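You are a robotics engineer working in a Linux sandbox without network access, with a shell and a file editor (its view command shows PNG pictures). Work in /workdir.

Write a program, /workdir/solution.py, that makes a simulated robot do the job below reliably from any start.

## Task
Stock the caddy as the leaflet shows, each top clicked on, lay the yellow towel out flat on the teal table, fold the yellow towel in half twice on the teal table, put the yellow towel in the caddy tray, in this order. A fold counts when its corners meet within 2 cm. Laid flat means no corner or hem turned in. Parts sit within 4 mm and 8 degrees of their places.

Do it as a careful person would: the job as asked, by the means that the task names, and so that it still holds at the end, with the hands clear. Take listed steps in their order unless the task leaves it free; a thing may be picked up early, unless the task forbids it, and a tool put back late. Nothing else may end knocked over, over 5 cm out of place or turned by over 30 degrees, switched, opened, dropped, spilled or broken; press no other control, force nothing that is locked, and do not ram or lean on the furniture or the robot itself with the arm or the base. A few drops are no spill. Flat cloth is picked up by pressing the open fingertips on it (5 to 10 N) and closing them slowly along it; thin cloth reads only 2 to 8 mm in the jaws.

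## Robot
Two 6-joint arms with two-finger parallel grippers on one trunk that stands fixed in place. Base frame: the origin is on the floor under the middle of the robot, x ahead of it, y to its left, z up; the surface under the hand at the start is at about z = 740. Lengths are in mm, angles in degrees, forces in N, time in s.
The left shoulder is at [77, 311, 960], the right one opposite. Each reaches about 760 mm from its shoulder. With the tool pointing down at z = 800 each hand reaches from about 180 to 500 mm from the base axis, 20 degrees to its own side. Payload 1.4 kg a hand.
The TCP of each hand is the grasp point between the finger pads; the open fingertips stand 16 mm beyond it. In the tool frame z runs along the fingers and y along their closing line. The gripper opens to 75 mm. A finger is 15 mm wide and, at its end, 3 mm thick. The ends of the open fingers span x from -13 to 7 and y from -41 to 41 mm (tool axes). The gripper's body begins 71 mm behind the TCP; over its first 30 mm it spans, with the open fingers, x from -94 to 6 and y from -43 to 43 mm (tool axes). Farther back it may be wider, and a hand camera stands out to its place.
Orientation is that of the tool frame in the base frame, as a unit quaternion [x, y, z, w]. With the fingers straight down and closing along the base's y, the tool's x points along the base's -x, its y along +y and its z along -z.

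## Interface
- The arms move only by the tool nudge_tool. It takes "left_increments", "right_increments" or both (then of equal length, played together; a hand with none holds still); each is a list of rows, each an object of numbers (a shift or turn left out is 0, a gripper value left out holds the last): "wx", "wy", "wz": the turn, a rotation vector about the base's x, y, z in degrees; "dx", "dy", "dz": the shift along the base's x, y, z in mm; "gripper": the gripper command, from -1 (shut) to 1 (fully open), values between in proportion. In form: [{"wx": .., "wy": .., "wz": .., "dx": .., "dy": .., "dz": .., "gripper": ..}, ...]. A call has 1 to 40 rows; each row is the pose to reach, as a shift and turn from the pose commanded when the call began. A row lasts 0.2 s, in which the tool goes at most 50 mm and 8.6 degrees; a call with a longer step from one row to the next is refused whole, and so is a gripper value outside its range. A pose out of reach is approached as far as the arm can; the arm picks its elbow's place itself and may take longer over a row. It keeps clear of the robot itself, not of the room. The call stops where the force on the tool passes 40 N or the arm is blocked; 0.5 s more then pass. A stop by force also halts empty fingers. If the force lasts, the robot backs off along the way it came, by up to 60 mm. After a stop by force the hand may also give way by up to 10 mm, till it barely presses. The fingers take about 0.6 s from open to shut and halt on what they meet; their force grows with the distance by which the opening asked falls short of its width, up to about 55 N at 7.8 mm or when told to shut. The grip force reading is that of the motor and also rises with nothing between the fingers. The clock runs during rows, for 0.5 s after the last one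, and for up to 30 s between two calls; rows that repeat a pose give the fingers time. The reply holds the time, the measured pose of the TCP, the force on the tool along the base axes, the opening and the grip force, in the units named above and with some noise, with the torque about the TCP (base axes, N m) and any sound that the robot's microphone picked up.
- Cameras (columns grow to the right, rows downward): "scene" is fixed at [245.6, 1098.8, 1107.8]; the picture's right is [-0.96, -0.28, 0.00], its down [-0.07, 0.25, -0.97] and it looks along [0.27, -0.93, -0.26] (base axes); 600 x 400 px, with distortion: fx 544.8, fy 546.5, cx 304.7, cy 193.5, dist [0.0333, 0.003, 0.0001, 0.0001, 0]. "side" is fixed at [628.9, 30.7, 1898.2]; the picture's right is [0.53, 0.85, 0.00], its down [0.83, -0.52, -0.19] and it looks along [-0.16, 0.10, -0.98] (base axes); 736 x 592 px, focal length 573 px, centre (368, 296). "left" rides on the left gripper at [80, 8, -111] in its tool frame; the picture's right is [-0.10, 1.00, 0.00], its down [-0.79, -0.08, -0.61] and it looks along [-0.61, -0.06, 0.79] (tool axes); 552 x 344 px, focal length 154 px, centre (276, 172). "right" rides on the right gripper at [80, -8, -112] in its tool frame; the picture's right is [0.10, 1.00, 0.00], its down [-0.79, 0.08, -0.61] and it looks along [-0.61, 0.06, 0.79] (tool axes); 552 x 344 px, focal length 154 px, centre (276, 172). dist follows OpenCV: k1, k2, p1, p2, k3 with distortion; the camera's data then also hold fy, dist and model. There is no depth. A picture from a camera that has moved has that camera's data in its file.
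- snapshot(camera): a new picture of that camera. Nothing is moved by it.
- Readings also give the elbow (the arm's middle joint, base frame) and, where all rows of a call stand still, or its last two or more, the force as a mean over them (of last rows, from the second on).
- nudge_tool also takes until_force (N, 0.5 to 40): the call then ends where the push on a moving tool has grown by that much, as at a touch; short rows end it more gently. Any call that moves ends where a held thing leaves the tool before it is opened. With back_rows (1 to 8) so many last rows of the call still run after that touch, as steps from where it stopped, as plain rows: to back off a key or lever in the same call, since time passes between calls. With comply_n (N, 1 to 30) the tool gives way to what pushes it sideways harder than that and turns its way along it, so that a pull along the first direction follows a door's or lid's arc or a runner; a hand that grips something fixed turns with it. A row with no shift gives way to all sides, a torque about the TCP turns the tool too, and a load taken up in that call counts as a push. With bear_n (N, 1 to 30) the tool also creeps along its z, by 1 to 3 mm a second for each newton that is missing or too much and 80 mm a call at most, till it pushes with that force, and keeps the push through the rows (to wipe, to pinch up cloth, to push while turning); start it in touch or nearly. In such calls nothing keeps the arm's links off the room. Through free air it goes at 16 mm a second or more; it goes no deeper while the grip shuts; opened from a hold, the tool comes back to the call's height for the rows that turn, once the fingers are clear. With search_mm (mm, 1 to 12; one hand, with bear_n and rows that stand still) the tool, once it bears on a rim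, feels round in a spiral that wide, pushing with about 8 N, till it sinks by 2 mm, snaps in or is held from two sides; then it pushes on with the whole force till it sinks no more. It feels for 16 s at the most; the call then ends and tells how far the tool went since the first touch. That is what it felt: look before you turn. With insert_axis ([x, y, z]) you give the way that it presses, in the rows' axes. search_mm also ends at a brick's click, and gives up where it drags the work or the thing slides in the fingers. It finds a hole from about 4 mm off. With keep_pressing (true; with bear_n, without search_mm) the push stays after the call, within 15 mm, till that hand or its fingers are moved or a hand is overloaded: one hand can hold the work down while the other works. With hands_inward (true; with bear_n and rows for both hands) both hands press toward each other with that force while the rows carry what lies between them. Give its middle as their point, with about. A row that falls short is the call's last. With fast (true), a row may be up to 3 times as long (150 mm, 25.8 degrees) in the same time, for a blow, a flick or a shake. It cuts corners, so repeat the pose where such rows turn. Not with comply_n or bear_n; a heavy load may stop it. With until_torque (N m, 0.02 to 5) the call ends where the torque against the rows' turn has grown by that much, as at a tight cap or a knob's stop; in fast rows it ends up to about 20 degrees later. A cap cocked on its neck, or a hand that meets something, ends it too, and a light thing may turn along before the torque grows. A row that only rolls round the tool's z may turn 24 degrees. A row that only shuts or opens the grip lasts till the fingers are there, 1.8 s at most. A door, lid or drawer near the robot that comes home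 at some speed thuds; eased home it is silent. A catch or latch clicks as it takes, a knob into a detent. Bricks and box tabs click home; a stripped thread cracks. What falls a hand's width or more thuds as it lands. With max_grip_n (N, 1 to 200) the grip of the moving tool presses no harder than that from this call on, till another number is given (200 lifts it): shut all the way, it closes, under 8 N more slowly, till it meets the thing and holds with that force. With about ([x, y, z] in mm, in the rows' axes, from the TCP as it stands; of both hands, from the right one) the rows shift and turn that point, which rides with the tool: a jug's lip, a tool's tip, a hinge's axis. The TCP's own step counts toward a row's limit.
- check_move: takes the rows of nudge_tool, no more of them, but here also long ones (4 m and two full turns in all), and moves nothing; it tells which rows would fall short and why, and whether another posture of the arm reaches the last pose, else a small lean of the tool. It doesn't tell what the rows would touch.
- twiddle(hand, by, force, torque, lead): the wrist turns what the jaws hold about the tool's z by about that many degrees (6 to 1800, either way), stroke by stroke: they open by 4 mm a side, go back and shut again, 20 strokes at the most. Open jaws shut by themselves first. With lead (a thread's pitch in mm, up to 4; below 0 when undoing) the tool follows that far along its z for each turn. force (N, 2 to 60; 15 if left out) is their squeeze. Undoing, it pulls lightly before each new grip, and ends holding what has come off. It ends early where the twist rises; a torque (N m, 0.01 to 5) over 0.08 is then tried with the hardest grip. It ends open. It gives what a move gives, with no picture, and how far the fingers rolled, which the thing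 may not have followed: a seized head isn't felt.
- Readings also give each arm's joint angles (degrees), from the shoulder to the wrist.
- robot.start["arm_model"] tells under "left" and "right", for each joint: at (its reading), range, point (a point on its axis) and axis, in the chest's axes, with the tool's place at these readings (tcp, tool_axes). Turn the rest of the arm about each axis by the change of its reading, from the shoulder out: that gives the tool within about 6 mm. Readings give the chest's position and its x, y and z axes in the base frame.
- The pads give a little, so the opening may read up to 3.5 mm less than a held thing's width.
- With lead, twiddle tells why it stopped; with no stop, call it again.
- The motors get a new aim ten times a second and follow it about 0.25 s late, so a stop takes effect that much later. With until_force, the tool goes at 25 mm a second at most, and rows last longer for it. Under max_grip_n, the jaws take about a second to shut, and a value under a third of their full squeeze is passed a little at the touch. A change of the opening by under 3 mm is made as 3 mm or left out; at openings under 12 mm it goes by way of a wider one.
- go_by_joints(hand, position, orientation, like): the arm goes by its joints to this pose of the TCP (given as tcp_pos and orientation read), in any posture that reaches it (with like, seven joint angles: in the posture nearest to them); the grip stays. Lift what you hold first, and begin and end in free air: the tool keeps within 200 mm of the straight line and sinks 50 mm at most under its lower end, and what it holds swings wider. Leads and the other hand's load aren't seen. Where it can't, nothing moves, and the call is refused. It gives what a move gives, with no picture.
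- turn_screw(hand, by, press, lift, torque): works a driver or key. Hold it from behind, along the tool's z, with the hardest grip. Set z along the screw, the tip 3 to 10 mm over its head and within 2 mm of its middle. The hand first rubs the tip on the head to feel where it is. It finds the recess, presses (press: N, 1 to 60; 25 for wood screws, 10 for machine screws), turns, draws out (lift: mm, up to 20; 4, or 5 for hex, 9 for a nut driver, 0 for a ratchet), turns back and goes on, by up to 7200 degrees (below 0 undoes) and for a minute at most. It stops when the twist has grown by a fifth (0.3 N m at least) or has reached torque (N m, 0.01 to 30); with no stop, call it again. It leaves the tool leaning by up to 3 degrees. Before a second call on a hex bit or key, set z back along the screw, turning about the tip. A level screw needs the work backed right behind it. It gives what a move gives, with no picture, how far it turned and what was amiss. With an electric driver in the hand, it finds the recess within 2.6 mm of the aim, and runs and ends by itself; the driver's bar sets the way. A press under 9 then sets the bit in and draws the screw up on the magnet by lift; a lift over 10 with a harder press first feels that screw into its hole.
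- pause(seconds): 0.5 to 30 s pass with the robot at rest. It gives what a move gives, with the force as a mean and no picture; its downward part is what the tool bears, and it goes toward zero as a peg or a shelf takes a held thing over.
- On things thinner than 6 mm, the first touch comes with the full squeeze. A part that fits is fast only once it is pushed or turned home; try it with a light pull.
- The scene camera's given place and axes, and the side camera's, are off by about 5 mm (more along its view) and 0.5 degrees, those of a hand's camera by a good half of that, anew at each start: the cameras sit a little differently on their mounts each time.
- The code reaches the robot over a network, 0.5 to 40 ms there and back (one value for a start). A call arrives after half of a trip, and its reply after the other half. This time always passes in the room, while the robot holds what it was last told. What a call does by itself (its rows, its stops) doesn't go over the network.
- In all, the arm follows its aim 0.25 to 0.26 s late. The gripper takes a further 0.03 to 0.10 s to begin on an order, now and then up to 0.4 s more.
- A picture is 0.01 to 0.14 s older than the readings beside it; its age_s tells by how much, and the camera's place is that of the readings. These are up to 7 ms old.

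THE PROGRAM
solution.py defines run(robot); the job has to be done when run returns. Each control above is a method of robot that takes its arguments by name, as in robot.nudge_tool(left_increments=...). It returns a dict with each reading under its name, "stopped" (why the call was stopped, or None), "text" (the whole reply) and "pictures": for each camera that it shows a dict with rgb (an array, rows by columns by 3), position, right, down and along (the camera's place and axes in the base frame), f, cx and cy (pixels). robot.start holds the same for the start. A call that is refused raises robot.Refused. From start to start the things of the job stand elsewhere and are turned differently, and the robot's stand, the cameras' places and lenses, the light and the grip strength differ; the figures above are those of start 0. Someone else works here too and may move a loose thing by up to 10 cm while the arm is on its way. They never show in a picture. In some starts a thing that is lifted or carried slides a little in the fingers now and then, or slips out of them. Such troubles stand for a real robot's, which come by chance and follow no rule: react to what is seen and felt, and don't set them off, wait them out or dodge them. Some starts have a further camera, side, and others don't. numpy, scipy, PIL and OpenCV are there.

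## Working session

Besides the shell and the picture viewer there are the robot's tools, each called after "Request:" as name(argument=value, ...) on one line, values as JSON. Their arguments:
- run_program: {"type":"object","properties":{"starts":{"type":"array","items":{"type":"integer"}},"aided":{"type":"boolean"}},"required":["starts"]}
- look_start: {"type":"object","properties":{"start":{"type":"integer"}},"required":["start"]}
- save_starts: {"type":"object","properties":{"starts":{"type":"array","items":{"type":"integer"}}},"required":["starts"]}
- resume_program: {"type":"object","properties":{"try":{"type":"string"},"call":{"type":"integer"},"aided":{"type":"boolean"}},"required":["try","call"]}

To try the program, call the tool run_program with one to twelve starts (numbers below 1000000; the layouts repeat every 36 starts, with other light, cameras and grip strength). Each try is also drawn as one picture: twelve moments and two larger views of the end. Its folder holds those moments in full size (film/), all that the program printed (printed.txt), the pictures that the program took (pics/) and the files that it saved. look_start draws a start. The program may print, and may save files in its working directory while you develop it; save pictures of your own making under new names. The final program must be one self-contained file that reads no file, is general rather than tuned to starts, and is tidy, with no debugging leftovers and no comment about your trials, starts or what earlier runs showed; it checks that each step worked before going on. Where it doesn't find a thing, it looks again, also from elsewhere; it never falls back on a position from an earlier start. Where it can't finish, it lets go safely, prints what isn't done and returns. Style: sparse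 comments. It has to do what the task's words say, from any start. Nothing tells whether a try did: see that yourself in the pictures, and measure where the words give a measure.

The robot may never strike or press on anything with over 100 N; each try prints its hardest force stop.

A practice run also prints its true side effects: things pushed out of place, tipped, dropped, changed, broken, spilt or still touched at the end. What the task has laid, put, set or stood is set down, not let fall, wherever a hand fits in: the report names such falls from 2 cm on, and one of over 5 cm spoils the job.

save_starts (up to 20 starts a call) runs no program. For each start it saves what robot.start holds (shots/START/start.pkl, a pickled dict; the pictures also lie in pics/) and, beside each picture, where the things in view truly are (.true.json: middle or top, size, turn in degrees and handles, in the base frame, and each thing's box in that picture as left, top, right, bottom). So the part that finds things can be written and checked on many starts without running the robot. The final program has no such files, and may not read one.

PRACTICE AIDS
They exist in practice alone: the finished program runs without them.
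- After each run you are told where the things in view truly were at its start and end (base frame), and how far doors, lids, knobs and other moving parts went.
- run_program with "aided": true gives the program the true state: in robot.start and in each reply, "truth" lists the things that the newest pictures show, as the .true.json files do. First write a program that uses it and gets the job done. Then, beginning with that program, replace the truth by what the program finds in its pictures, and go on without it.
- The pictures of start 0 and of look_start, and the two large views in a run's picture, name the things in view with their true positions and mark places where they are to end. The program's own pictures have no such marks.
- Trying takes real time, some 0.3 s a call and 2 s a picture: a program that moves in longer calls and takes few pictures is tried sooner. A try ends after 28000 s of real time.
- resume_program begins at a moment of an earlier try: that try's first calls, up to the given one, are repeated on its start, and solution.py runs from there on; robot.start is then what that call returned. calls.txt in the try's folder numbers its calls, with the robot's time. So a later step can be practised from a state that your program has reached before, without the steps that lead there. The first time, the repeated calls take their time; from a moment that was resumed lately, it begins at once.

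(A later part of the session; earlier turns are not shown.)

Request:
run_program(starts=[256,268,271,274,275,277,279,283,284,285,286,287], aided=true)

```text
start 256: the program ran to its end; ended at 514 s after 326 calls; force stops 0; side effects: none; picture: runs/037_start256/film.png
truly, at the start (base frame, mm): wax tin middle [393.0, -69.0, 760.0], turned 145.0 degrees; wax applicator middle [433.0, 62.0, 759.0], turned 13.0 degrees; polish bottle middle [515.0, 84.0, 789.0], turned -35.0 degrees; wax tin lid middle [542.0, -6.0, 746.0], turned -95.0 degrees; polish cap middle [662.0, -65.0, 750.0], turned 154.0 degrees; applicator grip middle [641.0, 38.0, 754.0], turned -167.0 degrees; yellow towel middle [506.0, -260.0, 758.0], its own corners [[504.0, -254.0, 743.0], [470.0, -413.0, 743.0], [637.0, -328.0, 743.0], [534.0, -105.0, 743.0]], 39% lying open; teal table top [641.0, 0.0, 740.0], turned -90.0 degrees; caddy tray top [470.0, 340.0, 748.0], turned -90.0 degrees; waxing caddy middle [470.0, 305.0, 755.0], turned -90.0 degrees
truly, at the end (base frame, mm): wax tin middle [397.0, 192.0, 768.0], turned 145.0 degrees; wax applicator middle [470.0, 192.0, 767.0], turned 46.0 degrees; polish bottle middle [541.0, 192.0, 797.0], turned -27.0 degrees; wax tin lid middle [397.0, 192.0, 784.0], turned -125.0 degrees; polish cap middle [541.0, 192.0, 842.0], turned -153.0 degrees; applicator grip middle [470.0, 192.0, 790.0], turned -158.0 degrees; yellow towel middle [468.0, 317.0, 770.0], its own corners [[386.0, 411.0, 751.0], [383.0, 407.0, 757.0], [383.0, 408.0, 767.0], [458.0, 321.0, 751.0]], 22% lying open; teal table top [641.0, 0.0, 740.0], turned -90.0 degrees; caddy tray top [470.0, 340.0, 748.0], turned -90.0 degrees; waxing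 caddy middle [470.0, 305.0, 755.0], turned -90.0 degrees

start 268: the program ran to its end; ended at 510 s after 327 calls; force stops 0; side effects: wk towel is still touched; picture: runs/037_start268/film.png
truly, at the start (base frame, mm): wax tin middle [250.0, -3.0, 760.0], turned -15.0 degrees; wax applicator middle [536.0, 22.0, 759.0], turned 10.0 degrees; polish bottle middle [507.0, -91.0, 789.0], turned -9.0 degrees; wax tin lid middle [386.0, -23.0, 746.0], turned -75.0 degrees; polish cap middle [291.0, -226.0, 750.0], turned 19.0 degrees; applicator grip middle [233.0, -165.0, 754.0], turned 144.0 degrees; yellow towel middle [318.0, -357.0, 762.0], its own corners [[331.0, -357.0, 743.0], [188.0, -435.0, 747.0], [326.0, -441.0, 777.0], [425.0, -268.0, 743.0]], 31% lying open; teal table top [491.0, -50.0, 740.0], turned -90.0 degrees; caddy tray top [320.0, 290.0, 748.0], turned -90.0 degrees; waxing caddy middle [320.0, 255.0, 755.0], turned -90.0 degrees; leaflet middle [604.0, 335.0, 873.0], turned -95.0 degrees
truly, at the end (base frame, mm): wax tin middle [248.0, 142.0, 768.0], turned -27.0 degrees; wax applicator middle [320.0, 142.0, 767.0], turned -8.0 degrees; polish bottle middle [392.0, 143.0, 797.0], turned 42.0 degrees; wax tin lid middle [248.0, 142.0, 784.0], turned -115.0 degrees; polish cap middle [392.0, 143.0, 842.0], turned 59.0 degrees; applicator grip middle [320.0, 142.0, 790.0], turned 169.0 degrees; yellow towel middle [488.0, -311.0, 875.0], its own corners [[564.0, -276.0, 830.0], [470.0, -298.0, 1097.0], [458.0, -265.0, 788.0], [516.0, -363.0, 743.0]], 13% lying open; teal table top [491.0, -50.0, 740.0], turned -90.0 degrees; caddy tray top [320.0, 290.0, 748.0], turned -90.0 degrees; wheel cleaner bottle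 middle [750.0, -440.0, 846.0], turned -80.0 degrees
Not done: lay the towel flat, fold it twice and put it in the tray (no free way for the left hand).
The hands are not parked (no free way for the left hand).

start 271: the program ran to its end; ended at 533 s after 328 calls; force stops 0; side effects: none; picture: runs/037_start271/film.png
truly, at the start (base frame, mm): wax tin middle [484.0, 104.0, 760.0], turned -71.0 degrees; wax applicator middle [332.0, 71.0, 759.0], turned -102.0 degrees; polish bottle middle [626.0, 107.0, 789.0], turned -22.0 degrees; wax tin lid middle [462.0, 6.0, 746.0], turned -141.0 degrees; polish cap middle [339.0, -70.0, 750.0], turned 50.0 degrees; applicator grip middle [606.0, -15.0, 754.0], turned 44.0 degrees; yellow towel middle [413.0, -294.0, 761.0], its own corners [[423.0, -293.0, 743.0], [308.0, -403.0, 752.0], [439.0, -377.0, 760.0], [486.0, -168.0, 743.0]], 31% lying open; teal table top [591.0, 0.0, 740.0], turned -90.0 degrees; caddy tray top [420.0, 340.0, 748.0], turned -90.0 degrees; waxing caddy middle [420.0, 305.0, 755.0], turned -90.0 degrees
truly, at the end (base frame, mm): wax tin middle [349.0, 192.0, 768.0], turned -82.0 degrees; wax applicator middle [419.0, 192.0, 767.0], turned -63.0 degrees; polish bottle middle [491.0, 192.0, 797.0], turned -16.0 degrees; wax tin lid middle [349.0, 192.0, 784.0], turned -125.0 degrees; polish cap middle [491.0, 192.0, 842.0], turned 89.0 degrees; applicator grip middle [419.0, 192.0, 790.0], turned 84.0 degrees; yellow towel middle [407.0, 334.0, 765.0], its own corners [[337.0, 422.0, 762.0], [341.0, 422.0, 769.0], [338.0, 412.0, 751.0], [344.0, 424.0, 757.0]], 23% lying open; teal table top [591.0, 0.0, 740.0], turned -90.0 degrees; caddy tray top [420.0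, 340.0, 748.0], turned -90.0 degrees; waxing caddy middle [420.0, 305.0, 755.0], turned -90.0 degrees

start 274: the program ran to its end; ended at 737 s after 431 calls; force stops 0; side effects: none; picture: runs/037_start274/film.png
truly, at the start (base frame, mm): wax tin middle [407.0, -58.0, 760.0], turned 60.0 degrees; wax applicator middle [583.0, -83.0, 759.0], turned -60.0 degrees; polish bottle middle [314.0, -51.0, 789.0], turned -20.0 degrees; wax tin lid middle [593.0, -193.0, 746.0], turned -128.0 degrees; polish cap middle [310.0, -177.0, 750.0], turned -24.0 degrees; applicator grip middle [337.0, -277.0, 754.0], turned -151.0 degrees; yellow towel middle [380.0, -392.0, 763.0], its own corners [[392.0, -392.0, 743.0], [316.0, -500.0, 750.0], [433.0, -476.0, 764.0], [470.0, -283.0, 743.0]], 28% lying open; teal table top [591.0, -150.0, 740.0], turned -90.0 degrees; caddy tray top [420.0, 190.0, 748.0], turned -90.0 degrees; waxing caddy middle [420.0, 155.0, 755.0], turned -90.0 degrees
truly, at the end (base frame, mm): wax tin middle [348.0, 43.0, 768.0], turned 63.0 degrees; wax applicator middle [420.0, 43.0, 767.0], turned -4.0 degrees; polish bottle middle [492.0, 43.0, 797.0], turned 3.0 degrees; wax tin lid middle [348.0, 43.0, 784.0], turned -157.0 degrees; polish cap middle [492.0, 43.0, 842.0], turned 3.0 degrees; applicator grip middle [420.0, 43.0, 790.0], turned -76.0 degrees; yellow towel middle [409.0, 183.0, 764.0], its own corners [[342.0, 276.0, 751.0], [361.0, 238.0, 750.0], [341.0, 264.0, 769.0], [345.0, 279.0, 756.0]], 24% lying open; teal table top [591.0, -150.0, 740.0], turned -90.0 degrees; caddy tray top [420.0, 190.0, 748.0], turned -90.0 degrees; waxing caddy middle [420.0, 155.0, 755.0], turned -90.0 degrees

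start 275: the program ran to its end; ended at 625 s after 385 calls; force stops 0; side effects: none; picture: runs/037_start275/film.png
truly, at the start (base frame, mm): wax tin middle [498.0, 141.0, 760.0], turned -115.0 degrees; wax applicator middle [276.0, 14.0, 759.0], turned -87.0 degrees; polish bottle middle [564.0, 7.0, 789.0], turned 23.0 degrees; wax tin lid middle [299.0, 101.0, 746.0], turned 9.0 degrees; polish cap middle [409.0, 62.0, 750.0], turned 3.0 degrees; applicator grip middle [249.0, -137.0, 754.0], turned -157.0 degrees; yellow towel middle [363.0, -288.0, 762.0], its own corners [[365.0, -273.0, 742.0], [317.0, -401.0, 756.0], [443.0, -370.0, 751.0], [401.0, -136.0, 743.0]], 32% lying open; teal table top [491.0, 0.0, 740.0], turned -90.0 degrees; caddy tray top [320.0, 340.0, 748.0], turned -90.0 degrees; waxing caddy middle [320.0, 305.0, 755.0], turned -90.0 degrees
truly, at the end (base frame, mm): wax tin middle [249.0, 192.0, 768.0], turned 174.0 degrees; wax applicator middle [321.0, 192.0, 767.0], turned -56.0 degrees; polish bottle middle [392.0, 191.0, 797.0], turned 35.0 degrees; wax tin lid middle [249.0, 192.0, 784.0], turned 35.0 degrees; polish cap middle [392.0, 191.0, 842.0], turned 19.0 degrees; applicator grip middle [321.0, 192.0, 790.0], turned 158.0 degrees; yellow towel middle [302.0, 334.0, 764.0], its own corners [[242.0, 426.0, 753.0], [239.0, 428.0, 759.0], [239.0, 418.0, 772.0], [242.0, 416.0, 751.0]], 23% lying open; teal table top [491.0, 0.0, 740.0], turned -90.0 degrees; caddy tray top [320.0, 340.0, 748.0], turned -90.0 degrees; waxing caddy middle [320.0, 305.0, 755.0], turned -90.0 degrees

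start 277: the program ran to its end; ended at 508 s after 318 calls; force stops 0; side effects: none; picture: runs/037_start277/film.png
truly, at the start (base frame, mm): wax tin middle [487.0, 63.0, 760.0], turned 1.0 degrees; wax applicator middle [258.0, 103.0, 759.0], turned 14.0 degrees; polish bottle middle [566.0, 43.0, 789.0], turned 145.0 degrees; wax tin lid middle [353.0, 106.0, 746.0], turned -101.0 degrees; polish cap middle [489.0, -81.0, 750.0], turned 1.0 degrees; applicator grip middle [385.0, 37.0, 754.0], turned 163.0 degrees; yellow towel middle [411.0, -302.0, 760.0], its own corners [[412.0, -305.0, 743.0], [326.0, -436.0, 750.0], [526.0, -317.0, 745.0], [471.0, -161.0, 743.0]], 33% lying open; teal table top [541.0, 0.0, 740.0], turned -90.0 degrees; caddy tray top [370.0, 340.0, 748.0], turned -90.0 degrees; waxing caddy middle [370.0, 305.0, 755.0], turned -90.0 degrees
truly, at the end (base frame, mm): wax tin middle [298.0, 193.0, 768.0], turned -24.0 degrees; wax applicator middle [370.0, 192.0, 767.0], turned 67.0 degrees; polish bottle middle [442.0, 193.0, 797.0], turned 156.0 degrees; wax tin lid middle [298.0, 193.0, 784.0], turned -77.0 degrees; polish cap middle [442.0, 193.0, 842.0], turned 28.0 degrees; applicator grip middle [370.0, 192.0, 790.0], turned -177.0 degrees; yellow towel middle [348.0, 333.0, 764.0], its own corners [[282.0, 429.0, 761.0], [281.0, 417.0, 769.0], [291.0, 415.0, 751.0], [288.0, 424.0, 756.0]], 23% lying open; teal table top [541.0, 0.0, 740.0], turned -90.0 degrees; caddy tray top [370.0, 340.0, 748.0], turned -90.0 degrees; waxing caddy middle [370.0, 305.0, 755.0], turned -90.0 degrees

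start 279: the program ran to its end; ended at 660 s after 392 calls; force stops 0; side effects: none; picture: runs/037_start279/film.png
truly, at the start (base frame, mm): wax tin middle [556.0, 148.0, 760.0], turned -15.0 degrees; wax applicator middle [419.0, -24.0, 759.0], turned -153.0 degrees; polish bottle middle [722.0, 80.0, 789.0], turned -124.0 degrees; wax tin lid middle [589.0, 34.0, 746.0], turned -99.0 degrees; polish cap middle [365.0, 111.0, 750.0], turned 121.0 degrees; applicator grip middle [450.0, 59.0, 754.0], turned -23.0 degrees; yellow towel middle [555.0, -204.0, 761.0], its own corners [[564.0, -210.0, 743.0], [430.0, -293.0, 753.0], [583.0, -288.0, 780.0], [653.0, -107.0, 743.0]], 31% lying open; teal table top [641.0, 50.0, 740.0], turned -90.0 degrees; caddy tray top [470.0, 390.0, 748.0], turned -90.0 degrees; waxing caddy middle [470.0, 355.0, 755.0], turned -90.0 degrees
truly, at the end (base frame, mm): wax tin middle [397.0, 243.0, 768.0], turned -22.0 degrees; wax applicator middle [471.0, 242.0, 767.0], turned -120.0 degrees; polish bottle middle [541.0, 242.0, 797.0], turned -126.0 degrees; wax tin lid middle [397.0, 243.0, 784.0], turned -23.0 degrees; polish cap middle [541.0, 242.0, 842.0], turned 146.0 degrees; applicator grip middle [471.0, 242.0, 790.0], turned 1.0 degrees; yellow towel middle [463.0, 384.0, 765.0], its own corners [[386.0, 462.0, 757.0], [388.0, 463.0, 767.0], [413.0, 443.0, 751.0], [383.0, 459.0, 751.0]], 23% lying open; teal table top [641.0, 50.0, 740.0], turned -90.0 degrees; caddy tray top [470.0, 390.0, 748.0], turned -90.0 degrees; waxing caddy middle [470.0, 355.0, 755.0], turned -90.0 degrees

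start 283: the program ran to its end; ended at 549 s after 335 calls; force stops 0; side effects: none; picture: runs/037_start283/film.png
truly, at the start (base frame, mm): wax tin middle [528.0, 90.0, 760.0], turned -135.0 degrees; wax applicator middle [239.0, -36.0, 759.0], turned 58.0 degrees; polish bottle middle [355.0, -117.0, 789.0], turned 160.0 degrees; wax tin lid middle [340.0, -27.0, 746.0], turned -6.0 degrees; polish cap middle [458.0, 12.0, 750.0], turned -112.0 degrees; applicator grip middle [296.0, -198.0, 754.0], turned -43.0 degrees; yellow towel middle [323.0, -349.0, 761.0], its own corners [[326.0, -344.0, 743.0], [270.0, -481.0, 743.0], [421.0, -440.0, 744.0], [375.0, -201.0, 743.0]], 35% lying open; teal table top [491.0, -50.0, 740.0], turned -90.0 degrees; caddy tray top [320.0, 290.0, 748.0], turned -90.0 degrees; waxing caddy middle [320.0, 255.0, 755.0], turned -90.0 degrees; leaflet middle [597.0, 371.0, 873.0], turned -83.0 degrees
truly, at the end (base frame, mm): wax tin middle [248.0, 143.0, 768.0], turned -136.0 degrees; wax applicator middle [319.0, 143.0, 767.0], turned 104.0 degrees; polish bottle middle [393.0, 142.0, 797.0], turned -171.0 degrees; wax tin lid middle [248.0, 143.0, 784.0], turned -42.0 degrees; polish cap middle [393.0, 142.0, 842.0], turned -101.0 degrees; applicator grip middle [319.0, 143.0, 790.0], turned -40.0 degrees; yellow towel middle [303.0, 280.0, 765.0], its own corners [[246.0, 374.0, 761.0], [247.0, 374.0, 771.0], [244.0, 369.0, 751.0], [256.0, 380.0, 756.0]], 23% lying open; teal table top [491.0, -50.0, 740.0], turned -90.0 degrees; caddy tray top [320.0, 290.0, 748.0], turned -90.0 degrees; waxing caddy middle [320.0, 255.0, 755.0], turned -90.0 degrees; leaflet middle [597.0, 371.0, 873.0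], turned -83.0 degrees

start 284: the program ran to its end; ended at 552 s after 333 calls; force stops 0; side effects: none; picture: runs/037_start284/film.png
truly, at the start (base frame, mm): wax tin middle [450.0, 9.0, 760.0], turned -166.0 degrees; wax applicator middle [350.0, -97.0, 759.0], turned -144.0 degrees; polish bottle middle [559.0, 23.0, 789.0], turned 66.0 degrees; wax tin lid middle [654.0, -10.0, 746.0], turned -73.0 degrees; polish cap middle [328.0, -8.0, 750.0], turned 58.0 degrees; applicator grip middle [507.0, -87.0, 754.0], turned -124.0 degrees; yellow towel middle [445.0, -342.0, 760.0], its own corners [[441.0, -343.0, 743.0], [398.0, -489.0, 743.0], [572.0, -398.0, 743.0], [475.0, -194.0, 743.0]], 38% lying open; teal table top [591.0, -50.0, 740.0], turned -90.0 degrees; caddy tray top [420.0, 290.0, 748.0], turned -90.0 degrees; waxing caddy middle [420.0, 255.0, 755.0], turned -90.0 degrees
truly, at the end (base frame, mm): wax tin middle [348.0, 141.0, 768.0], turned -166.0 degrees; wax applicator middle [421.0, 142.0, 767.0], turned -113.0 degrees; polish bottle middle [491.0, 142.0, 797.0], turned 75.0 degrees; wax tin lid middle [348.0, 141.0, 784.0], turned -79.0 degrees; polish cap middle [491.0, 142.0, 842.0], turned 88.0 degrees; applicator grip middle [421.0, 142.0, 790.0], turned -107.0 degrees; yellow towel middle [401.0, 280.0, 766.0], its own corners [[329.0, 367.0, 758.0], [339.0, 368.0, 771.0], [334.0, 351.0, 751.0], [330.0, 366.0, 751.0]], 22% lying open; teal table top [591.0, -50.0, 740.0], turned -90.0 degrees; caddy tray top [420.0, 290.0, 748.0], turned -90.0 degrees; waxing caddy middle [420.0, 255.0, 755.0], turned -90.0 degrees

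start 285: the program ran to its end; ended at 549 s after 334 calls; force stops 0; side effects: none; picture: runs/037_start285/film.png
truly, at the start (base frame, mm): wax tin middle [313.0, -196.0, 760.0], turned -124.0 degrees; wax applicator middle [382.0, 8.0, 759.0], turned 13.0 degrees; polish bottle middle [637.0, -39.0, 789.0], turned 74.0 degrees; wax tin lid middle [530.0, -22.0, 746.0], turned 145.0 degrees; polish cap middle [412.0, -78.0, 750.0], turned 92.0 degrees; applicator grip middle [581.0, -192.0, 754.0], turned 132.0 degrees; yellow towel middle [387.0, -390.0, 764.0], its own corners [[395.0, -380.0, 743.0], [287.0, -489.0, 743.0], [416.0, -470.0, 776.0], [474.0, -279.0, 743.0]], 28% lying open; teal table top [591.0, -100.0, 740.0], turned -90.0 degrees; caddy tray top [420.0, 240.0, 748.0], turned -90.0 degrees; waxing caddy middle [420.0, 205.0, 755.0], turned -90.0 degrees
truly, at the end (base frame, mm): wax tin middle [348.0, 93.0, 768.0], turned -97.0 degrees; wax applicator middle [420.0, 91.0, 767.0], turned 56.0 degrees; polish bottle middle [491.0, 92.0, 797.0], turned 123.0 degrees; wax tin lid middle [348.0, 93.0, 784.0], turned 100.0 degrees; polish cap middle [491.0, 92.0, 842.0], turned 113.0 degrees; applicator grip middle [420.0, 91.0, 790.0], turned -163.0 degrees; yellow towel middle [405.0, 228.0, 763.0], its own corners [[339.0, 318.0, 768.0], [342.0, 317.0, 754.0], [353.0, 319.0, 751.0], [342.0, 311.0, 751.0]], 24% lying open; teal table top [591.0, -100.0, 740.0], turned -90.0 degrees; caddy tray top [420.0, 240.0, 748.0], turned -90.0 degrees; waxing caddy middle [420.0, 205.0, 755.0], turned -90.0 degrees

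start 286: the program ran to its end; ended at 475 s after 309 calls; force stops 0; side effects: none; picture: runs/037_start286/film.png
truly, at the start (base frame, mm): wax tin middle [429.0, 157.0, 760.0], turned 18.0 degrees; wax applicator middle [513.0, 157.0, 759.0], turned 27.0 degrees; polish bottle middle [601.0, 93.0, 789.0], turned 140.0 degrees; wax tin lid middle [327.0, 113.0, 746.0], turned -173.0 degrees; polish cap middle [462.0, 76.0, 750.0], turned 49.0 degrees; applicator grip middle [547.0, -30.0, 754.0], turned -160.0 degrees; yellow towel middle [411.0, -215.0, 759.0], its own corners [[407.0, -215.0, 742.0], [379.0, -375.0, 743.0], [519.0, -268.0, 754.0], [417.0, -52.0, 743.0]], 38% lying open; teal table top [541.0, 50.0, 740.0], turned -90.0 degrees; caddy tray top [370.0, 390.0, 748.0], turned -90.0 degrees; waxing caddy middle [370.0, 355.0, 755.0], turned -90.0 degrees
truly, at the end (base frame, mm): wax tin middle [297.0, 243.0, 768.0], turned 10.0 degrees; wax applicator middle [370.0, 242.0, 767.0], turned 33.0 degrees; polish bottle middle [442.0, 243.0, 797.0], turned 152.0 degrees; wax tin lid middle [297.0, 243.0, 784.0], turned -152.0 degrees; polish cap middle [442.0, 243.0, 842.0], turned 69.0 degrees; applicator grip middle [370.0, 242.0, 790.0], turned -166.0 degrees; yellow towel middle [356.0, 383.0, 763.0], its own corners [[284.0, 465.0, 769.0], [300.0, 478.0, 764.0], [296.0, 471.0, 757.0], [290.0, 471.0, 751.0]], 24% lying open; teal table top [541.0, 50.0, 740.0], turned -90.0 degrees; caddy tray top [370.0, 390.0, 748.0], turned -90.0 degrees; waxing caddy middle [370.0, 355.0, 755.0], turned -90.0 degrees; leaflet middle [651.0, 516.0, 873.0], turned -88.0 degrees

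start 287: the program ran to its end; ended at 456 s after 296 calls; force stops 0; side effects: none; picture: runs/037_start287/film.png
truly, at the start (base frame, mm): wax tin middle [368.0, 137.0, 760.0], turned -177.0 degrees; wax applicator middle [552.0, 6.0, 759.0], turned -91.0 degrees; polish bottle middle [617.0, 225.0, 789.0], turned -15.0 degrees; wax tin lid middle [404.0, -16.0, 746.0], turned -55.0 degrees; polish cap middle [544.0, 91.0, 750.0], turned 141.0 degrees; applicator grip middle [482.0, 52.0, 754.0], turned -117.0 degrees; yellow towel middle [523.0, -221.0, 762.0], its own corners [[528.0, -207.0, 743.0], [418.0, -327.0, 751.0], [547.0, -302.0, 760.0], [599.0, -101.0, 743.0]], 30% lying open; teal table top [591.0, 50.0, 740.0], turned -90.0 degrees; caddy tray top [420.0, 390.0, 748.0], turned -90.0 degrees; waxing caddy middle [420.0, 355.0, 755.0], turned -90.0 degrees
truly, at the end (base frame, mm): wax tin middle [347.0, 242.0, 768.0], turned 170.0 degrees; wax applicator middle [421.0, 242.0, 767.0], turned -69.0 degrees; polish bottle middle [492.0, 243.0, 797.0], turned -16.0 degrees; wax tin lid middle [347.0, 242.0, 784.0], turned 36.0 degrees; polish cap middle [492.0, 243.0, 842.0], turned 157.0 degrees; applicator grip middle [421.0, 242.0, 790.0], turned -96.0 degrees; yellow towel middle [409.0, 384.0, 765.0], its own corners [[347.0, 472.0, 762.0], [335.0, 466.0, 769.0], [341.0, 463.0, 751.0], [346.0, 474.0, 757.0]], 24% lying open; teal table top [591.0, 50.0, 740.0], turned -90.0 degrees; caddy tray top [420.0, 390.0, 748.0], turned -90.0 degrees; waxing caddy middle [420.0, 355.0, 755.0], turned -90.0 degrees
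```

```bash
cd /workdir; python3 fs.py '037*'; grep -c "checkpoint pass" runs/037*/notes.txt | tr '\n' ' '; grep -h "FAILURE\|ABANDON\|LOST" runs/037*/notes.txt | cut -c1-150; python3 t62.py '037*' | cut -c1-200 | grep -v "take\|over"; for s in 256 274 279 271; do echo $s; sed -n '/checkpoint stow/,$p' runs/037_start$s/notes.txt | cut -c1-200 | sed 's/np.float64//g; s/array//g'; done
```

```text
037_256       half L  -1  10 R  -3  14 | aside L   0   9 R  -5  11 | qu    1   9,   0   5,   3   5 z24 S  9 | end  -72  90, -75  86, -75  87 z27 S115 |
037_268      
037_271       half L   3  -3 R  -7  17 | aside L   4  -3 R  -8  13 | qu    2   0,  -2   0,   3   3 z26 S  5 | end    6  12,  -1  10,   3  10 z29 S 13 |
037_274       half L -15   9 R -22  17 | aside L  -3   4 R -17   7 | aside L -52-282 R-107  81 | aside L-323  -1 R-321  -2 |
    half L  -8   7 R  -5  12 | aside L  -7   6 R  -6  11 | qu   -6   6,  -4   6,   0  -6 z24 S 13 | end  -19  38, -16  41, -20  26 z29 S 44 |
037_275       half L  -1   3 R  -8  15 | aside L  -1   2 R  -9  10 | qu    0   2,  -1   4,   5  -5 z26 S 10 | end    0  10,  -3  12,  -3   2 z32 S 12 |
037_277       half L  -5  -1 R  -7   5 | aside L  -4  -1 R  -9   6 | aside L  -3  -2 R  -7   6 | qu   -4  -1,  -9   6,  -6  -2 z24 S 10 | end   -3   9,  -9  14, -10   2 z29 S 16 |
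037_279       half L   3   3 R   0  13 | aside L   3   2 R  -6  11 | qu    2   5,   3   5,   7   5 z25 S  8 | end  -30  16, -27  19, -25  20 z27 S 34 |
037_283       half L  16   3 R  -3  16 | aside L  16   2 R  -5  13 | qu   11   6,   2   1,   5   4 z25 S 12 | end   12  11,   2   5,   3   5 z31 S 16 |
037_284       half L  -1   3 R  -7  17 | aside L   0   4 R -11  15 | qu    0   6,  -1   3,   6   5 z23 S  7 | end   -4  15,  -5  16,   5  17 z31 S 17 |
037_285       half L   8   1 R  -5  14 | aside L  11   2 R  -4  12 | qu   10   5,   5  -4,   6  -4 z25 S 11 | end   11   8,   0   6,  -3   7 z28 S 14 |
037_286       half L  10  -2 R   9   6 | aside L   9  -3 R   9   4 | qu    9  -4,  13   3,   2  -9 z22 S 16 | end    6   0,  10   7,  -6  -6 z29 S 20 |
037_287       half L   4  -5 R   8  12 | aside L   5  -5 R   4   8 | qu    2  -2,   7   0,  -3  -6 z25 S 11 | end    5  11,   6   9,  -6   3 z29 S 13 |
half 12 median [ 1.  3. -5. 14.] std [8. 4. 8. 4.]
aside 15 median [ 0.  2. -7. 11.] std [82. 71. 81. 18.]
qu 11 median [ 2.  5.  0.  3.  3. -2.] std [5. 4. 6. 3. 4. 5.]
end 10 median [ 2. 11. -2. 11. -4.  6.] std [13.  9. 10. 10.  9.  9.]
runs/037_start256/notes.txt:6 runs/037_start268/notes.txt:7 runs/037_start271/notes.txt:6 runs/037_start274/notes.txt:10 runs/037_start275/notes.txt:6 runs/037_start277/notes.txt:7 runs/037_start279/notes.txt:10 runs/037_start283/notes.txt:8 runs/037_start284/notes.txt:6 runs/037_start285/notes.txt:7 runs/037_start286/notes.txt:6 runs/037_start287/notes.txt:6 [326 507s 1652r] ABANDON [('left', 0.0), ('right', 3.3)]
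[327 510s 1665r] FAILURE ile "solution.py", line 1346, in park
[209 285s 879r] ABANDON [('left', 0.0), ('right', 4.2)]
037_start256
    L low [-18.  -1.]  top [ 63. -20.  15.]sh  14 hem  19 cr -25 lack  -4 | R low [-14.   6.]  top [57. 32. 12.]   sh  14 hem  15 cr -17 lack   2 |
    L low [-32.   1.]  top [-1. 10. 12.]                                  | R low [-24.   7.]  top [-3. 14.  9.]                                  |
037_start271
    L low [ 1. -6.]    top [ 38. -21.  13.]sh  14 hem  -0 cr  -1 lack   6 | R low [ 6. -1.]    top [37. 38. 22.]   sh  14 hem  -5 cr  18 lack  33 |
    L low [ 1. -5.]    top [ 32. -19.  13.]sh   8 hem  -0 cr   0 lack   8 | R low [4. 0.]      top [10. 38. 21.]   sh -16 hem  -3 cr   3 lack   6 |
    L low [-4. -1.]    top [ 3. -3. 20.]                                  | R low [6. 0.]      top [-7. 17. 10.]                                  |
037_start274
    L low [2. 1.]      top [ 36. -32.  12.]sh  14 hem  -1 cr  -5 lack  -3 | R low [-2.  1.]    top [44. 39. 11.]   sh  14 hem   2 cr -12 lack -14 |
    L low [-6.  0.]    top [-15.   9.   7.]                               | R low [-28.   2.]  top [-22.  17.   5.]                               |
037_start274
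    L low [-3.  0.]    top [ 33. -39.  10.]sh  14 hem   2 cr -16 lack -19 | R low [2. 1.]      top [39. 32. 13.]   sh  14 hem  -1 cr   3 lack   9 |
    L low [-2.  0.]    top [ 46. -35.  10.]sh  31 hem   2 cr  -5 lack   2 | R low [7. 3.]      top [25. 29. 13.]   sh   6 hem  -4 cr  -1 lack  -5 |
    L low [-7.  2.]    top [-8.  7. 14.]                                  | R low [-9.  3.]    top [-5. 12. 19.]                                  |
037_start275
    L low [-2.  0.]    top [ 41. -12.  29.]sh  14 hem   5 cr   5 lack  28 | R low [3. 3.]      top [38. 36. 21.]   sh  14 hem  -2 cr  15 lack  33 |
    L low [-9. -1.]    top [ 22. -10.  29.]sh -11 hem   9 cr -10 lack   7 | R low [1. 2.]      top [10. 38. 21.]   sh -16 hem  -1 cr  -4 lack  -3 |
    L low [-12.   0.]  top [-1.  3. 11.]                                  | R low [-3.  1.]    top [-8. 15. 15.]                                  |
037_start277
    L low [-11.  -2.]  top [ 54. -24.  13.]sh  14 hem  11 cr -13 lack   4 | R low [3. 2.]      top [38. 29. 26.]   sh  14 hem  -1 cr   6 lack  17 |
    L low [-18.  -2.]  top [ 55. -24.  14.]sh  10 hem  18 cr -21 lack   2 | R low [2. 3.]      top [22. 29. 24.]   sh  -1 hem  -0 cr   6 lack  16 |
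    L low [-23.  -3.]  top [ 58. -24.  15.]sh   8 hem  22 cr -24 lack   4 | R low [0. 3.]      top [11. 28. 24.]   sh -16 hem   1 cr  -1 lack   5 |
    L low [-31.   0.]  top [-5. -1. 17.]                                  | R low [2. 7.]      top [-7.  5. 10.]                                  |
037_start279
    L low [ 13. -14.]  top [327.  -4.   3.]                               | R low [ 19. -11.]  top [325.  -7.   4.]                               |
037_start279
    L low [-9. -3.]    top [ 57. -26.  16.]sh  14 hem  10 cr  -9 lack  10 | R low [1. 1.]      top [49. 28. 13.]   sh  14 hem   5 cr  -6 lack   4 |
    L low [-13.   1.]  top [ 3.  3. 21.]                                  | R low [-20.   2.]  top [ 0. 13. 17.]                                  |
037_start283
    L low [-9. -2.]    top [ 41. -17.  13.]sh  14 hem   8 cr  -1 lack  21 | R low [ 4. -3.]    top [35. 38. 22.]   sh  14 hem  -1 cr  18 lack  40 |
    L low [-13.  -2.]  top [ 26. -15.  13.]sh  -5 hem  10 cr -14 lack   1 | R low [ 3. -2.]    top [ 2. 38. 21.]   sh -18 hem  -2 cr   5 lack  11 |
    L low [-22.  -3.]  top [16.  3. 22.]                                  | R low [-1. -2.]    top [-3. 16. 15.]                                  |
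037_start284
    L low [-3. -2.]    top [ 34. -23.  27.]sh  14 hem   6 cr   4 lack  27 | R low [ 3. -2.]    top [39. 36.  8.]   sh  14 hem  -1 cr  11 lack  25 |
    L low [-12.  -4.]  top [ 20. -22.  27.]sh -10 hem  14 cr -16 lack   6 | R low [1. 0.]      top [16. 32.  9.]   sh  -9 hem   1 cr   3 lack  14 |
    L low [-15.  -2.]  top [ 18. -25.  27.]sh -16 hem  16 cr -19 lack   1 | R low [-2.  0.]    top [ 7. 32. 10.]   sh -22 hem   3 cr  -4 lack   5 |
    L low [-17.   1.]  top [-1.  3. 13.]                                  | R low [-6.  1.]    top [-7. 17. 18.]                                  |
037_start285
    L low [-11.  -2.]  top [ 52. -28.  28.]sh  14 hem  10 cr -15 lack  -1 | R low [1. 1.]      top [38. 33. 12.]   sh  14 hem   0 cr   4 lack  15 |
    L low [-20.  -6.]  top [ 60. -23.  26.]sh  14 hem  18 cr -20 lack   5 | R low [-2.  2.]    top [28. 32. 11.]   sh   1 hem   2 cr  -4 lack   3 |
    L low [-37.  -6.]  top [8. 1. 6.]                                     | R low [-6.  3.]    top [-5. 14. 17.]                                  |
037_start286
    L low [-2. -2.]    top [ 47. -18.  16.]sh  14 hem   3 cr   2 lack  19 | R low [4. 1.]      top [43. 28. 23.]   sh  14 hem   0 cr  -1 lack   4 |
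    L low [-3. -2.]    top [ 27. -15.  17.]sh  -3 hem   4 cr  -3 lack  10 | R low [3. 0.]      top [41. 28. 24.]   sh  11 hem   2 cr   0 lack  10 |
    L low [-2.  0.]    top [10. -2. 18.]                                  | R low [-4.  1.]    top [ 9.  6. 10.]                                  |
037_start287
    L low [1. 0.]      top [ 36. -18.  16.]sh  14 hem   1 cr   7 lack  23 | R low [-11.  10.]  top [57. 26. 26.]   sh  14 hem  12 cr -14 lack   1 |
    L low [-2.  0.]    top [ 18. -19.  18.]sh  -7 hem   4 cr  -5 lack   6 | R low [-14.   8.]  top [54. 28. 23.]   sh  13 hem  14 cr -12 lack  10 |
    L low [3. 1.]      top [ 4. -5. 19.]                                  | R low [-22.   6.]  top [ 8. 12.  9.]                                  |
256
[305 465s 1473r] checkpoint stow
[309 476s 1489r] agrees [0. 0.]
[309 476s 1489r] take left yaw 5 tilt 10 al 1.00 bite 55 [ 343.9 -142. ] moved [ 0.4 -3.3] angle 177 true 2 at [-25.7  -8.4  24. ]
[311 483s 1521r] shut [(8.6, ([ 1.5, -0.6,  5.7]), (2.4))]
[313 484s 1534r] taken [('left', 8.6, ([ 350., -199.,   12.]))] (336 -179 11) (325 -180 17) (325 -174 48) (328 -179 5)
[318 496s 1596r] carried [('left', 8.4, ([519., 281., 269.]))] (503 295 277) (492 291 278) (487 280 309) (499 302 263)
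[318 496s 1596r] bends [80, 60, 54, 52, 48, 49, 55, 50, 49, 53, 53, 55, 56, 72, 89, 91, 81, 71, 64] 10.34 89.92
[320 504s 1630r] in tray [('left', 8.4, ([420., 387.,  23.]))] (401 408 29) (390 403 34) (403 413 66) (454 321 10)
[325 512s 1651r] end (383 411 11) (380 407 17) (380 408 27) (455 321 11) open 0.22 top 70.00 area 0.27 SPREAD 115.26
[325 512s 1651r] stowed? 150.87 [[ -91.1   80. ]
 [-111.9   64.9]]
274
[411 692s 2282r] checkpoint stow
[414 700s 2293r] agrees [0. 0.]
[414 700s 2293r] take left yaw 0 tilt 10 al 1.00 bite 55 [ 325.4 -142.1] moved [1.  2.7] angle 177 true 1 at [-27.6  -8.1   3. ]
[416 707s 2321r] shut [(11.2, ([1. , 0.5, 4.3]), (3.8))]
[418 709s 2332r] taken [('left', 10.5, ([ 327., -194.,   13.]))] (305 -174 14) (309 -178 7) (301 -172 46) (307 -166 20)
[423 720s 2408r] carried [('left', 9.3, ([479., 133., 269.]))] (455 148 277) (461 147 270) (448 134 304) (456 152 288)
[423 720s 2408r] bends [85, 67, 62, 53, 51, 49, 53, 56, 49, 48, 54, 53, 64, 77, 92, 100, 104, 105, 104] 10.34 89.99
[425 726s 2462r] in tray [('left', 9.0, ([377., 234.,  23.]))] (349 254 29) (362 236 10) (353 257 62) (355 262 37)
[430 734s 2499r] end (345 275 11) (364 237 10) (344 263 29) (348 278 16) open 0.24 top 51.00 area 0.27 SPREAD 44.01
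[430 734s 2499r] stowed? 155.68 [[-91.  62.]
 [-82.  80.]]
279
[371 613s 1938r] checkpoint stow
[375 621s 1953r] agrees [0. 0.]
[375 621s 1953r] take left yaw -1 tilt 10 al 1.00 bite 55 [ 345.2 -137.7] moved [1.5 4.3] angle 177 true 1 at [-27.5  -4.9  25. ]
[377 628s 1997r] shut [(9.1, ([2.4, 0.5, 4.5]), (5.1))]
[379 630s 2012r] taken [('left', 8.7, ([ 347., -186.,   12.]))] (322 -168 23) (323 -157 42) (323 -170 11) (322 -166 17)
[384 642s 2118r] carried [('left', 8.4, ([521., 338., 267.]))] (493 344 281) (487 340 304) (498 358 273) (494 350 277)
[384 642s 2118r] bends [79, 60, 54, 55, 53, 55, 54, 48, 53, 54, 51, 51, 52, 69, 87, 86, 71, 62, 52] 10.34 90.00
[386 649s 2185r] in tray [('left', 8.4, ([421., 440.,  26.]))] (397 459 42) (401 469 63) (411 446 10) (396 460 36)
[391 658s 2220r] end (383 465 17) (385 466 27) (410 446 11) (380 462 11) open 0.23 top 43.00 area 0.26 SPREAD 34.00
[391 658s 2220r] stowed? 151.11 [[-83.9  86. ]
 [-76.   77. ]]
271
[305 484s 1520r] checkpoint stow
[309 491s 1532r] agrees [0. 0.]
[309 491s 1532r] take left yaw -4 tilt 10 al 1.00 bite 55 [ 359.6 -124.2] moved [2.8 4.8] angle 178 true 1 at [-31.4  -5.1  26. ]
[311 499s 1568r] shut [(10.9, ([3.2, 1. , 5.2]), (4.3))]
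[313 501s 1584r] taken [('left', 10.5, ([ 360., -172.,   14.]))] (334 -140 29) (334 -146 50) (336 -152 8) (343 -142 19)
[320 515s 1667r] carried [('left', 10.1, ([481., 285., 268.]))] (450 300 297) (450 284 310) (454 302 265) (459 304 287)
[320 515s 1667r] bends [77, 57, 51, 54, 51, 54, 53, 50, 52, 50, 53, 48, 72, 85, 100, 101, 93, 82, 77] 10.34 89.96
[322 522s 1706r] in tray [('left', 10.1, ([380., 386.,  25.]))] (352 420 46) (357 415 66) (346 403 16) (358 417 34)
[327 531s 1730r] end (343 423 22) (347 423 29) (344 413 11) (350 425 17) open 0.23 top 51.00 area 0.26 SPREAD 13.42
[327 531s 1730r] stowed? 153.65 [[-91.  71.]
 [-79.  77.]]
```

```bash
cd /workdir; grep -v "checkpoint\|agrees\|shut" runs/037_start268/notes.txt | sed -n '/shape/,$p' | cut -c1-190 | sed 's/np.float64//g; s/array//g' | head -90
```

```text
[176 233s 511r] shape (330 -357 3) (187 -435 7) (325 -441 37) (424 -268 3) open 0.31 top 68.00 area 0.30 SPREAD 289.93
[176 233s 511r] flat? [234.4 187.9 136.2 148.6] stray 46.60 area 0.30 [159.2  87.9 133.3  94.6]
[176 233s 512r] pair 2.53 [ 421.8 -230.7] [ 183.8 -437.5] inf
[176 233s 514r] pair 1.61 [ 421.8 -230.7] [ 250.4 -473.7] inf
[176 233s 515r] pair 1.53 [ 421.8 -230.7] [ 290.6 -464.2] 29.11
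[176 233s 517r] pair 1.47 [ 421.8 -230.7] [ 226.4 -370.7] inf
[176 233s 518r] pair 1.45 [ 421.8 -230.7] [ 332.  -447.2] 25.65
[176 233s 519r] pair 1.39 [ 421.8 -230.7] [ 258.5 -323.7] inf
[179 248s 540r] take right yaw -16 tilt 0 al 0.97 bite 29.00 [ 421.8 -230.7] moved [-0.9  0.9] angle 87 true 3 at [  3.3 -38.7   3. ]
[183 257s 578r] taken [('right', 2.6, ([ 409., -253.,   10.]))] (330 -357 3) (188 -434 9) (331 -444 33) (424 -263 3)
[183 257s 578r] drag right [ 415.1 -239.1] [106.2 279.5]
[191 276s 631r] shape (334 -210 3) (365 -356 3) (646 -202 3) (539 9 3) open 0.78 top 23.00 area 0.77 SPREAD 404.35
[191 276s 631r] flat? [324.1 282.2 335.1 232.2] stray 5.94 area 0.77 [ 96.8  95.8  90.9 100. ]
[191 276s 632r] pair 3.41 [531.3  52.2] [ 264.9 -151. ] 20.27
[191 276s 633r] pair 3.32 [ 648.5 -204.5] [ 364.6 -360.7] inf
[194 283s 646r] take left yaw -3 tilt 25 al 0.97 bite 29.00 [531.3  52.2] moved [ 3.9 -0.7] angle 89 true 3 at [  4. -43.   3.]
[194 283s 646r] take right yaw -56 tilt 0 al 0.71 bite 34.00 [ 264.9 -151. ] moved [ 3.3 -7.3] angle 105 true 0 at [ 66.  -52.1   3. ]
[199 292s 690r] taken [('left', 2.4, ([533.,  26.,   9.])), ('right', 4.2, ([ 297., -150.,   12.]))] (335 -208 3) (358 -349 3) (646 -202 3) (540 12 2)
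[202 300s 727r] stretch 333.72 321.12 [ 1.3 -2.3  0.9] [0.8 2.4 0.7]
[205 300s 732r] taut [('left', 2.2, ([312.,  23., 367.])), ('right', 4.0, ([ 309., -298.,  368.]))] (338 -296 337) (358 -364 221) (318 -59 120) (293 23 338)
[205 300s 732r] lay -1 655.00 282.00
[206 304s 759r] course left [13, 11, 16, 9, 11]
[209 311s 818r] laid [('left', 2.0, ([290.,  12.,   8.])), ('right', 4.0, ([ 287., -297.,    8.]))] (356 -291 3) (489 -348 3) (533 -23 3) (302 23 3)
[216 322s 854r] shape (346 -305 3) (494 -348 3) (522 -22 3) (284 13 3) open 0.79 top 18.00 area 0.78 SPREAD 417.64
[216 322s 854r] flat? [233.7 331.1 281.1 333.6] stray 15.10 area 0.78 [106.4  94.8  94.4 100.4]
[216 322s 855r] pair 3.58 [523.8 -21.7] [ 497.5 -351.7] 11.36
[220 329s 866r] take left yaw -32 tilt 25 al 0.97 bite 29.00 [523.8 -21.7] moved [-0.5  0.8] angle 91 true 2 at [-1.1 -1.5  3. ]
[220 329s 866r] take right yaw 24 tilt 0 al 0.97 bite 29.00 [ 497.5 -351.7] moved [-1.4 -0.3] angle 94 true 1 at [-1.9  3.6  3. ]
[225 338s 911r] taken [('left', 3.3, ([507., -42.,   6.])), ('right', 4.2, ([ 481., -331.,    8.]))] (347 -306 3) (480 -330 6) (506 -40 13) (284 13 3)
[228 346s 964r] stretch 327.00 312.95 [ 1.5 -2.3  0.1] [0.4 2.  0.6]
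[231 346s 968r] taut [('left', 3.1, ([313.,  20., 365.])), ('right', 4.0, ([ 310., -293.,  366.]))] (307 -300 53) (316 -287 366) (311 20 372) (305 28 53)
[231 346s 968r] lay 1 215 578.00
[236 356s 1034r] laid [('left', 3.1, ([577.,  16.,   5.])), ('right', 4.0, ([ 575., -291.,    7.]))] (324 -305 3) (580 -286 6) (574 15 13) (308 22 3)
[240 363s 1055r] shape (324 -304 3) (594 -297 5) (587 28 11) (312 22 3) open 0.92 top 18.00 area 0.92 SPREAD 425.78
[240 363s 1055r] flat? [307.1 330.8 307.5 344.4] stray 8.97 area 0.92 [89.2 85.9 82.3 89.5]
[240 363s 1056r] pair 3.46 [287.1  22.8] [ 296.  -321.5] 3.86
[243 368s 1070r] take left yaw 28 tilt 0 al 0.97 bite 29.00 [287.1  22.8] moved [4.  2.7] angle 89 true 3 at [21.1 -3.9  3. ]
[243 368s 1070r] take right yaw -22 tilt 0 al 0.97 bite 29.00 [ 296.  -321.5] moved [-0.6  9. ] angle 89 true 0 at [28.7  8.   3. ]
[248 377s 1126r] taken [('left', 4.2, ([307.,   2.,  11.])), ('right', 3.7, ([ 307., -288.,   11.]))] (326 -299 3) (593 -298 5) (587 28 11) (317 18 11)
[251 383s 1162r] stretch 323.91 307.72 [ 0.  -2.  -0.4] [0.7 3.3 0.6]
[254 383s 1167r] taut [('left', 3.7, ([310.,  21., 368.])), ('right', 4.0, ([ 307., -286.,  368.]))] (328 -294 362) (357 -280 100) (360 39 116) (323 33 360)
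[254 383s 1167r] lay -1 655.00 282.00
[258 394s 1231r] laid [('left', 3.5, ([288.,  14.,   7.])), ('right', 3.5, ([ 290., -286.,    7.]))] (313 -293 2) (580 -289 6) (573 39 9) (297 30 5)
[262 402s 1251r] shape (301 -294 3) (570 -291 6) (564 36 10) (289 34 3) open 0.92 top 14.00 area 0.92 SPREAD 429.63
[262 402s 1251r] flat? [298.9 331.7 302.  348.6] stray 8.85 area 0.92 [85.  89.3 89.8 75.2]
[262 402s 1251r] pair 3.78 [569.   38.3] [ 577.  -293.3] 19.95
[267 410s 1264r] take left yaw -31 tilt 25 al 0.97 bite 29.00 [569.   38.3] moved [-0.7 -0.2] angle 92 true 2 at [-4.1 -2.5 10. ]
[267 410s 1264r] take right yaw 33 tilt 10 al 0.97 bite 29.00 [ 577.  -293.3] moved [-2.8  0.7] angle 92 true 1 at [-4.   1.2  6. ]
[273 421s 1313r] taken [('left', 3.1, ([550.,  15.,   8.])), ('right', 4.0, ([ 554., -272.,    8.]))] (301 -294 3) (553 -273 6) (546 18 15) (294 34 3)
[276 428s 1349r] stretch 324.29 307.24 [ 0.6 -2.3  0.9] [0.5 2.5 2.3]
[279 428s 1353r] taut [('left', 3.1, ([312.,  18., 367.])), ('right', 4.0, ([ 309., -289.,  366.]))] (301 -300 55) (309 -287 364) (307 20 374) (306 27 52)
[279 428s 1353r] lay 1 215 578.00
[284 439s 1401r] laid [('left', 2.0, ([574.,  14.,   7.])), ('right', 4.0, ([ 575., -287.,    6.]))] (316 -305 3) (574 -285 4) (568 15 14) (307 21 3)
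[288 445s 1415r] shape (315 -305 3) (586 -300 4) (578 23 12) (307 21 3) open 0.92 top 16.00 area 0.92 SPREAD 425.30
[288 445s 1415r] flat? [300.2 329.3 308.3 341.6] stray 8.82 area 0.92 [85.4 85.4 86.1 91.1]
[288 445s 1415r] pair 3.48 [278.2  21.5] [ 293.4 -319.8] 4.17
[291 450s 1424r] take left yaw 29 tilt 0 al 0.97 bite 29.00 [278.2  21.5] moved [2.4 2.7] angle 89 true 3 at [26.6 -3.6  3. ]
[291 450s 1424r] take right yaw -17 tilt 0 al 0.97 bite 29.00 [ 293.4 -319.8] moved [-5.7  7.1] angle 88 true 0 at [27.4  7.2  3. ]
[296 459s 1471r] taken [('left', 3.5, ([296.,   2.,  10.])), ('right', 3.5, ([ 297., -288.,   11.]))] (321 -294 5) (585 -301 4) (578 23 12) (306 20 3)
[299 466s 1501r] stretch 325.12 309.51 [-0.2 -2.2  0.6] [-0.5  2.3 -1.5]
[302 466s 1505r] taut [('left', 3.3, ([311.,  21., 368.])), ('right', 3.3, ([ 308., -289.,  367.]))] (333 -294 362) (344 -277 96) (317 45 114) (318 27 341)
[302 466s 1505r] lay 1 215 578.00
[303 468s 1516r] course left [-16, -21, 3, -17, 20]
[307 477s 1560r] laid [('left', 3.3, ([577.,  17.,  12.])), ('right', 3.3, ([ 576., -288.,   12.]))] (583 -295 8) (324 -279 6) (351 48 3) (566 23 7)
[311 483s 1577r] shape (578 -300 6) (328 -279 6) (353 47 3) (565 26 12) open 0.83 top 22.00 area 0.84 SPREAD 413.56
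[311 483s 1577r] flat? [295.1 323.4 276.1 333.2] stray 12.15 area 0.84 [93.8 94.8 83.6 94.9]
[311 483s 1577r] pair 3.60 [352.   50.3] [ 327.5 -282. ] 4.89
[314 488s 1586r] take left yaw 7 tilt 0 al 0.87 bite 29.00 [352.   50.3] moved [ 0.2 -0.5] angle 93 true 2 at [ 1.  -3.2  3. ]
[314 488s 1586r] take right yaw -30 tilt 0 al 0.97 bite 29.00 [ 327.5 -282. ] moved [ 1.3 -0.9] angle 93 true 1 at [-0.6  3.5  6. ]
[319 497s 1614r] taken [('left', 3.3, ([359.,  24.,   8.])), ('right', 3.5, ([ 343., -262.,   10.]))] (577 -300 6) (342 -260 17) (352 25 6) (562 26 12)
[322 504s 1638r] stretch 324.75 314.68 [ 1.9 -1.5  1.1] [1. 2. 0.]
[325 504s 1642r] taut [('left', 2.0, ([310.,  23., 367.])), ('right', 3.3, ([ 307., -292.,  367.]))] (355 -324 88) (308 -292 376) (310 21 365) (343 -1 60)
[325 504s 1642r] lay -1 655.00 282.00
[326 507s 1652r] stopped: stopped in row 8 (left hand): the held thing left the tool; the commanded pose is now the measured one
[326 507s 1652r] ABANDON [('left', 0.0), ('right', 3.3)]
[327 510s 1665r] route room -1 0
[327 510s 1665r] FAILURE ile "solution.py", line 1346, in park
    arm.move(*arm.route(p, R, self.scene.obstacles()))
              ~~~~~~~~~^^^^^^^^^^^^^^^^^^^^^^^^^^^^^^
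  File "solution.py", line 1144, in route
    raise Failure("no free way for the %s hand" % self.side)
<run_path>.Failure: no free way for the left hand

[327 510s 1670r] route room -1 0
[327 510s 1675r] route room -1 0
```

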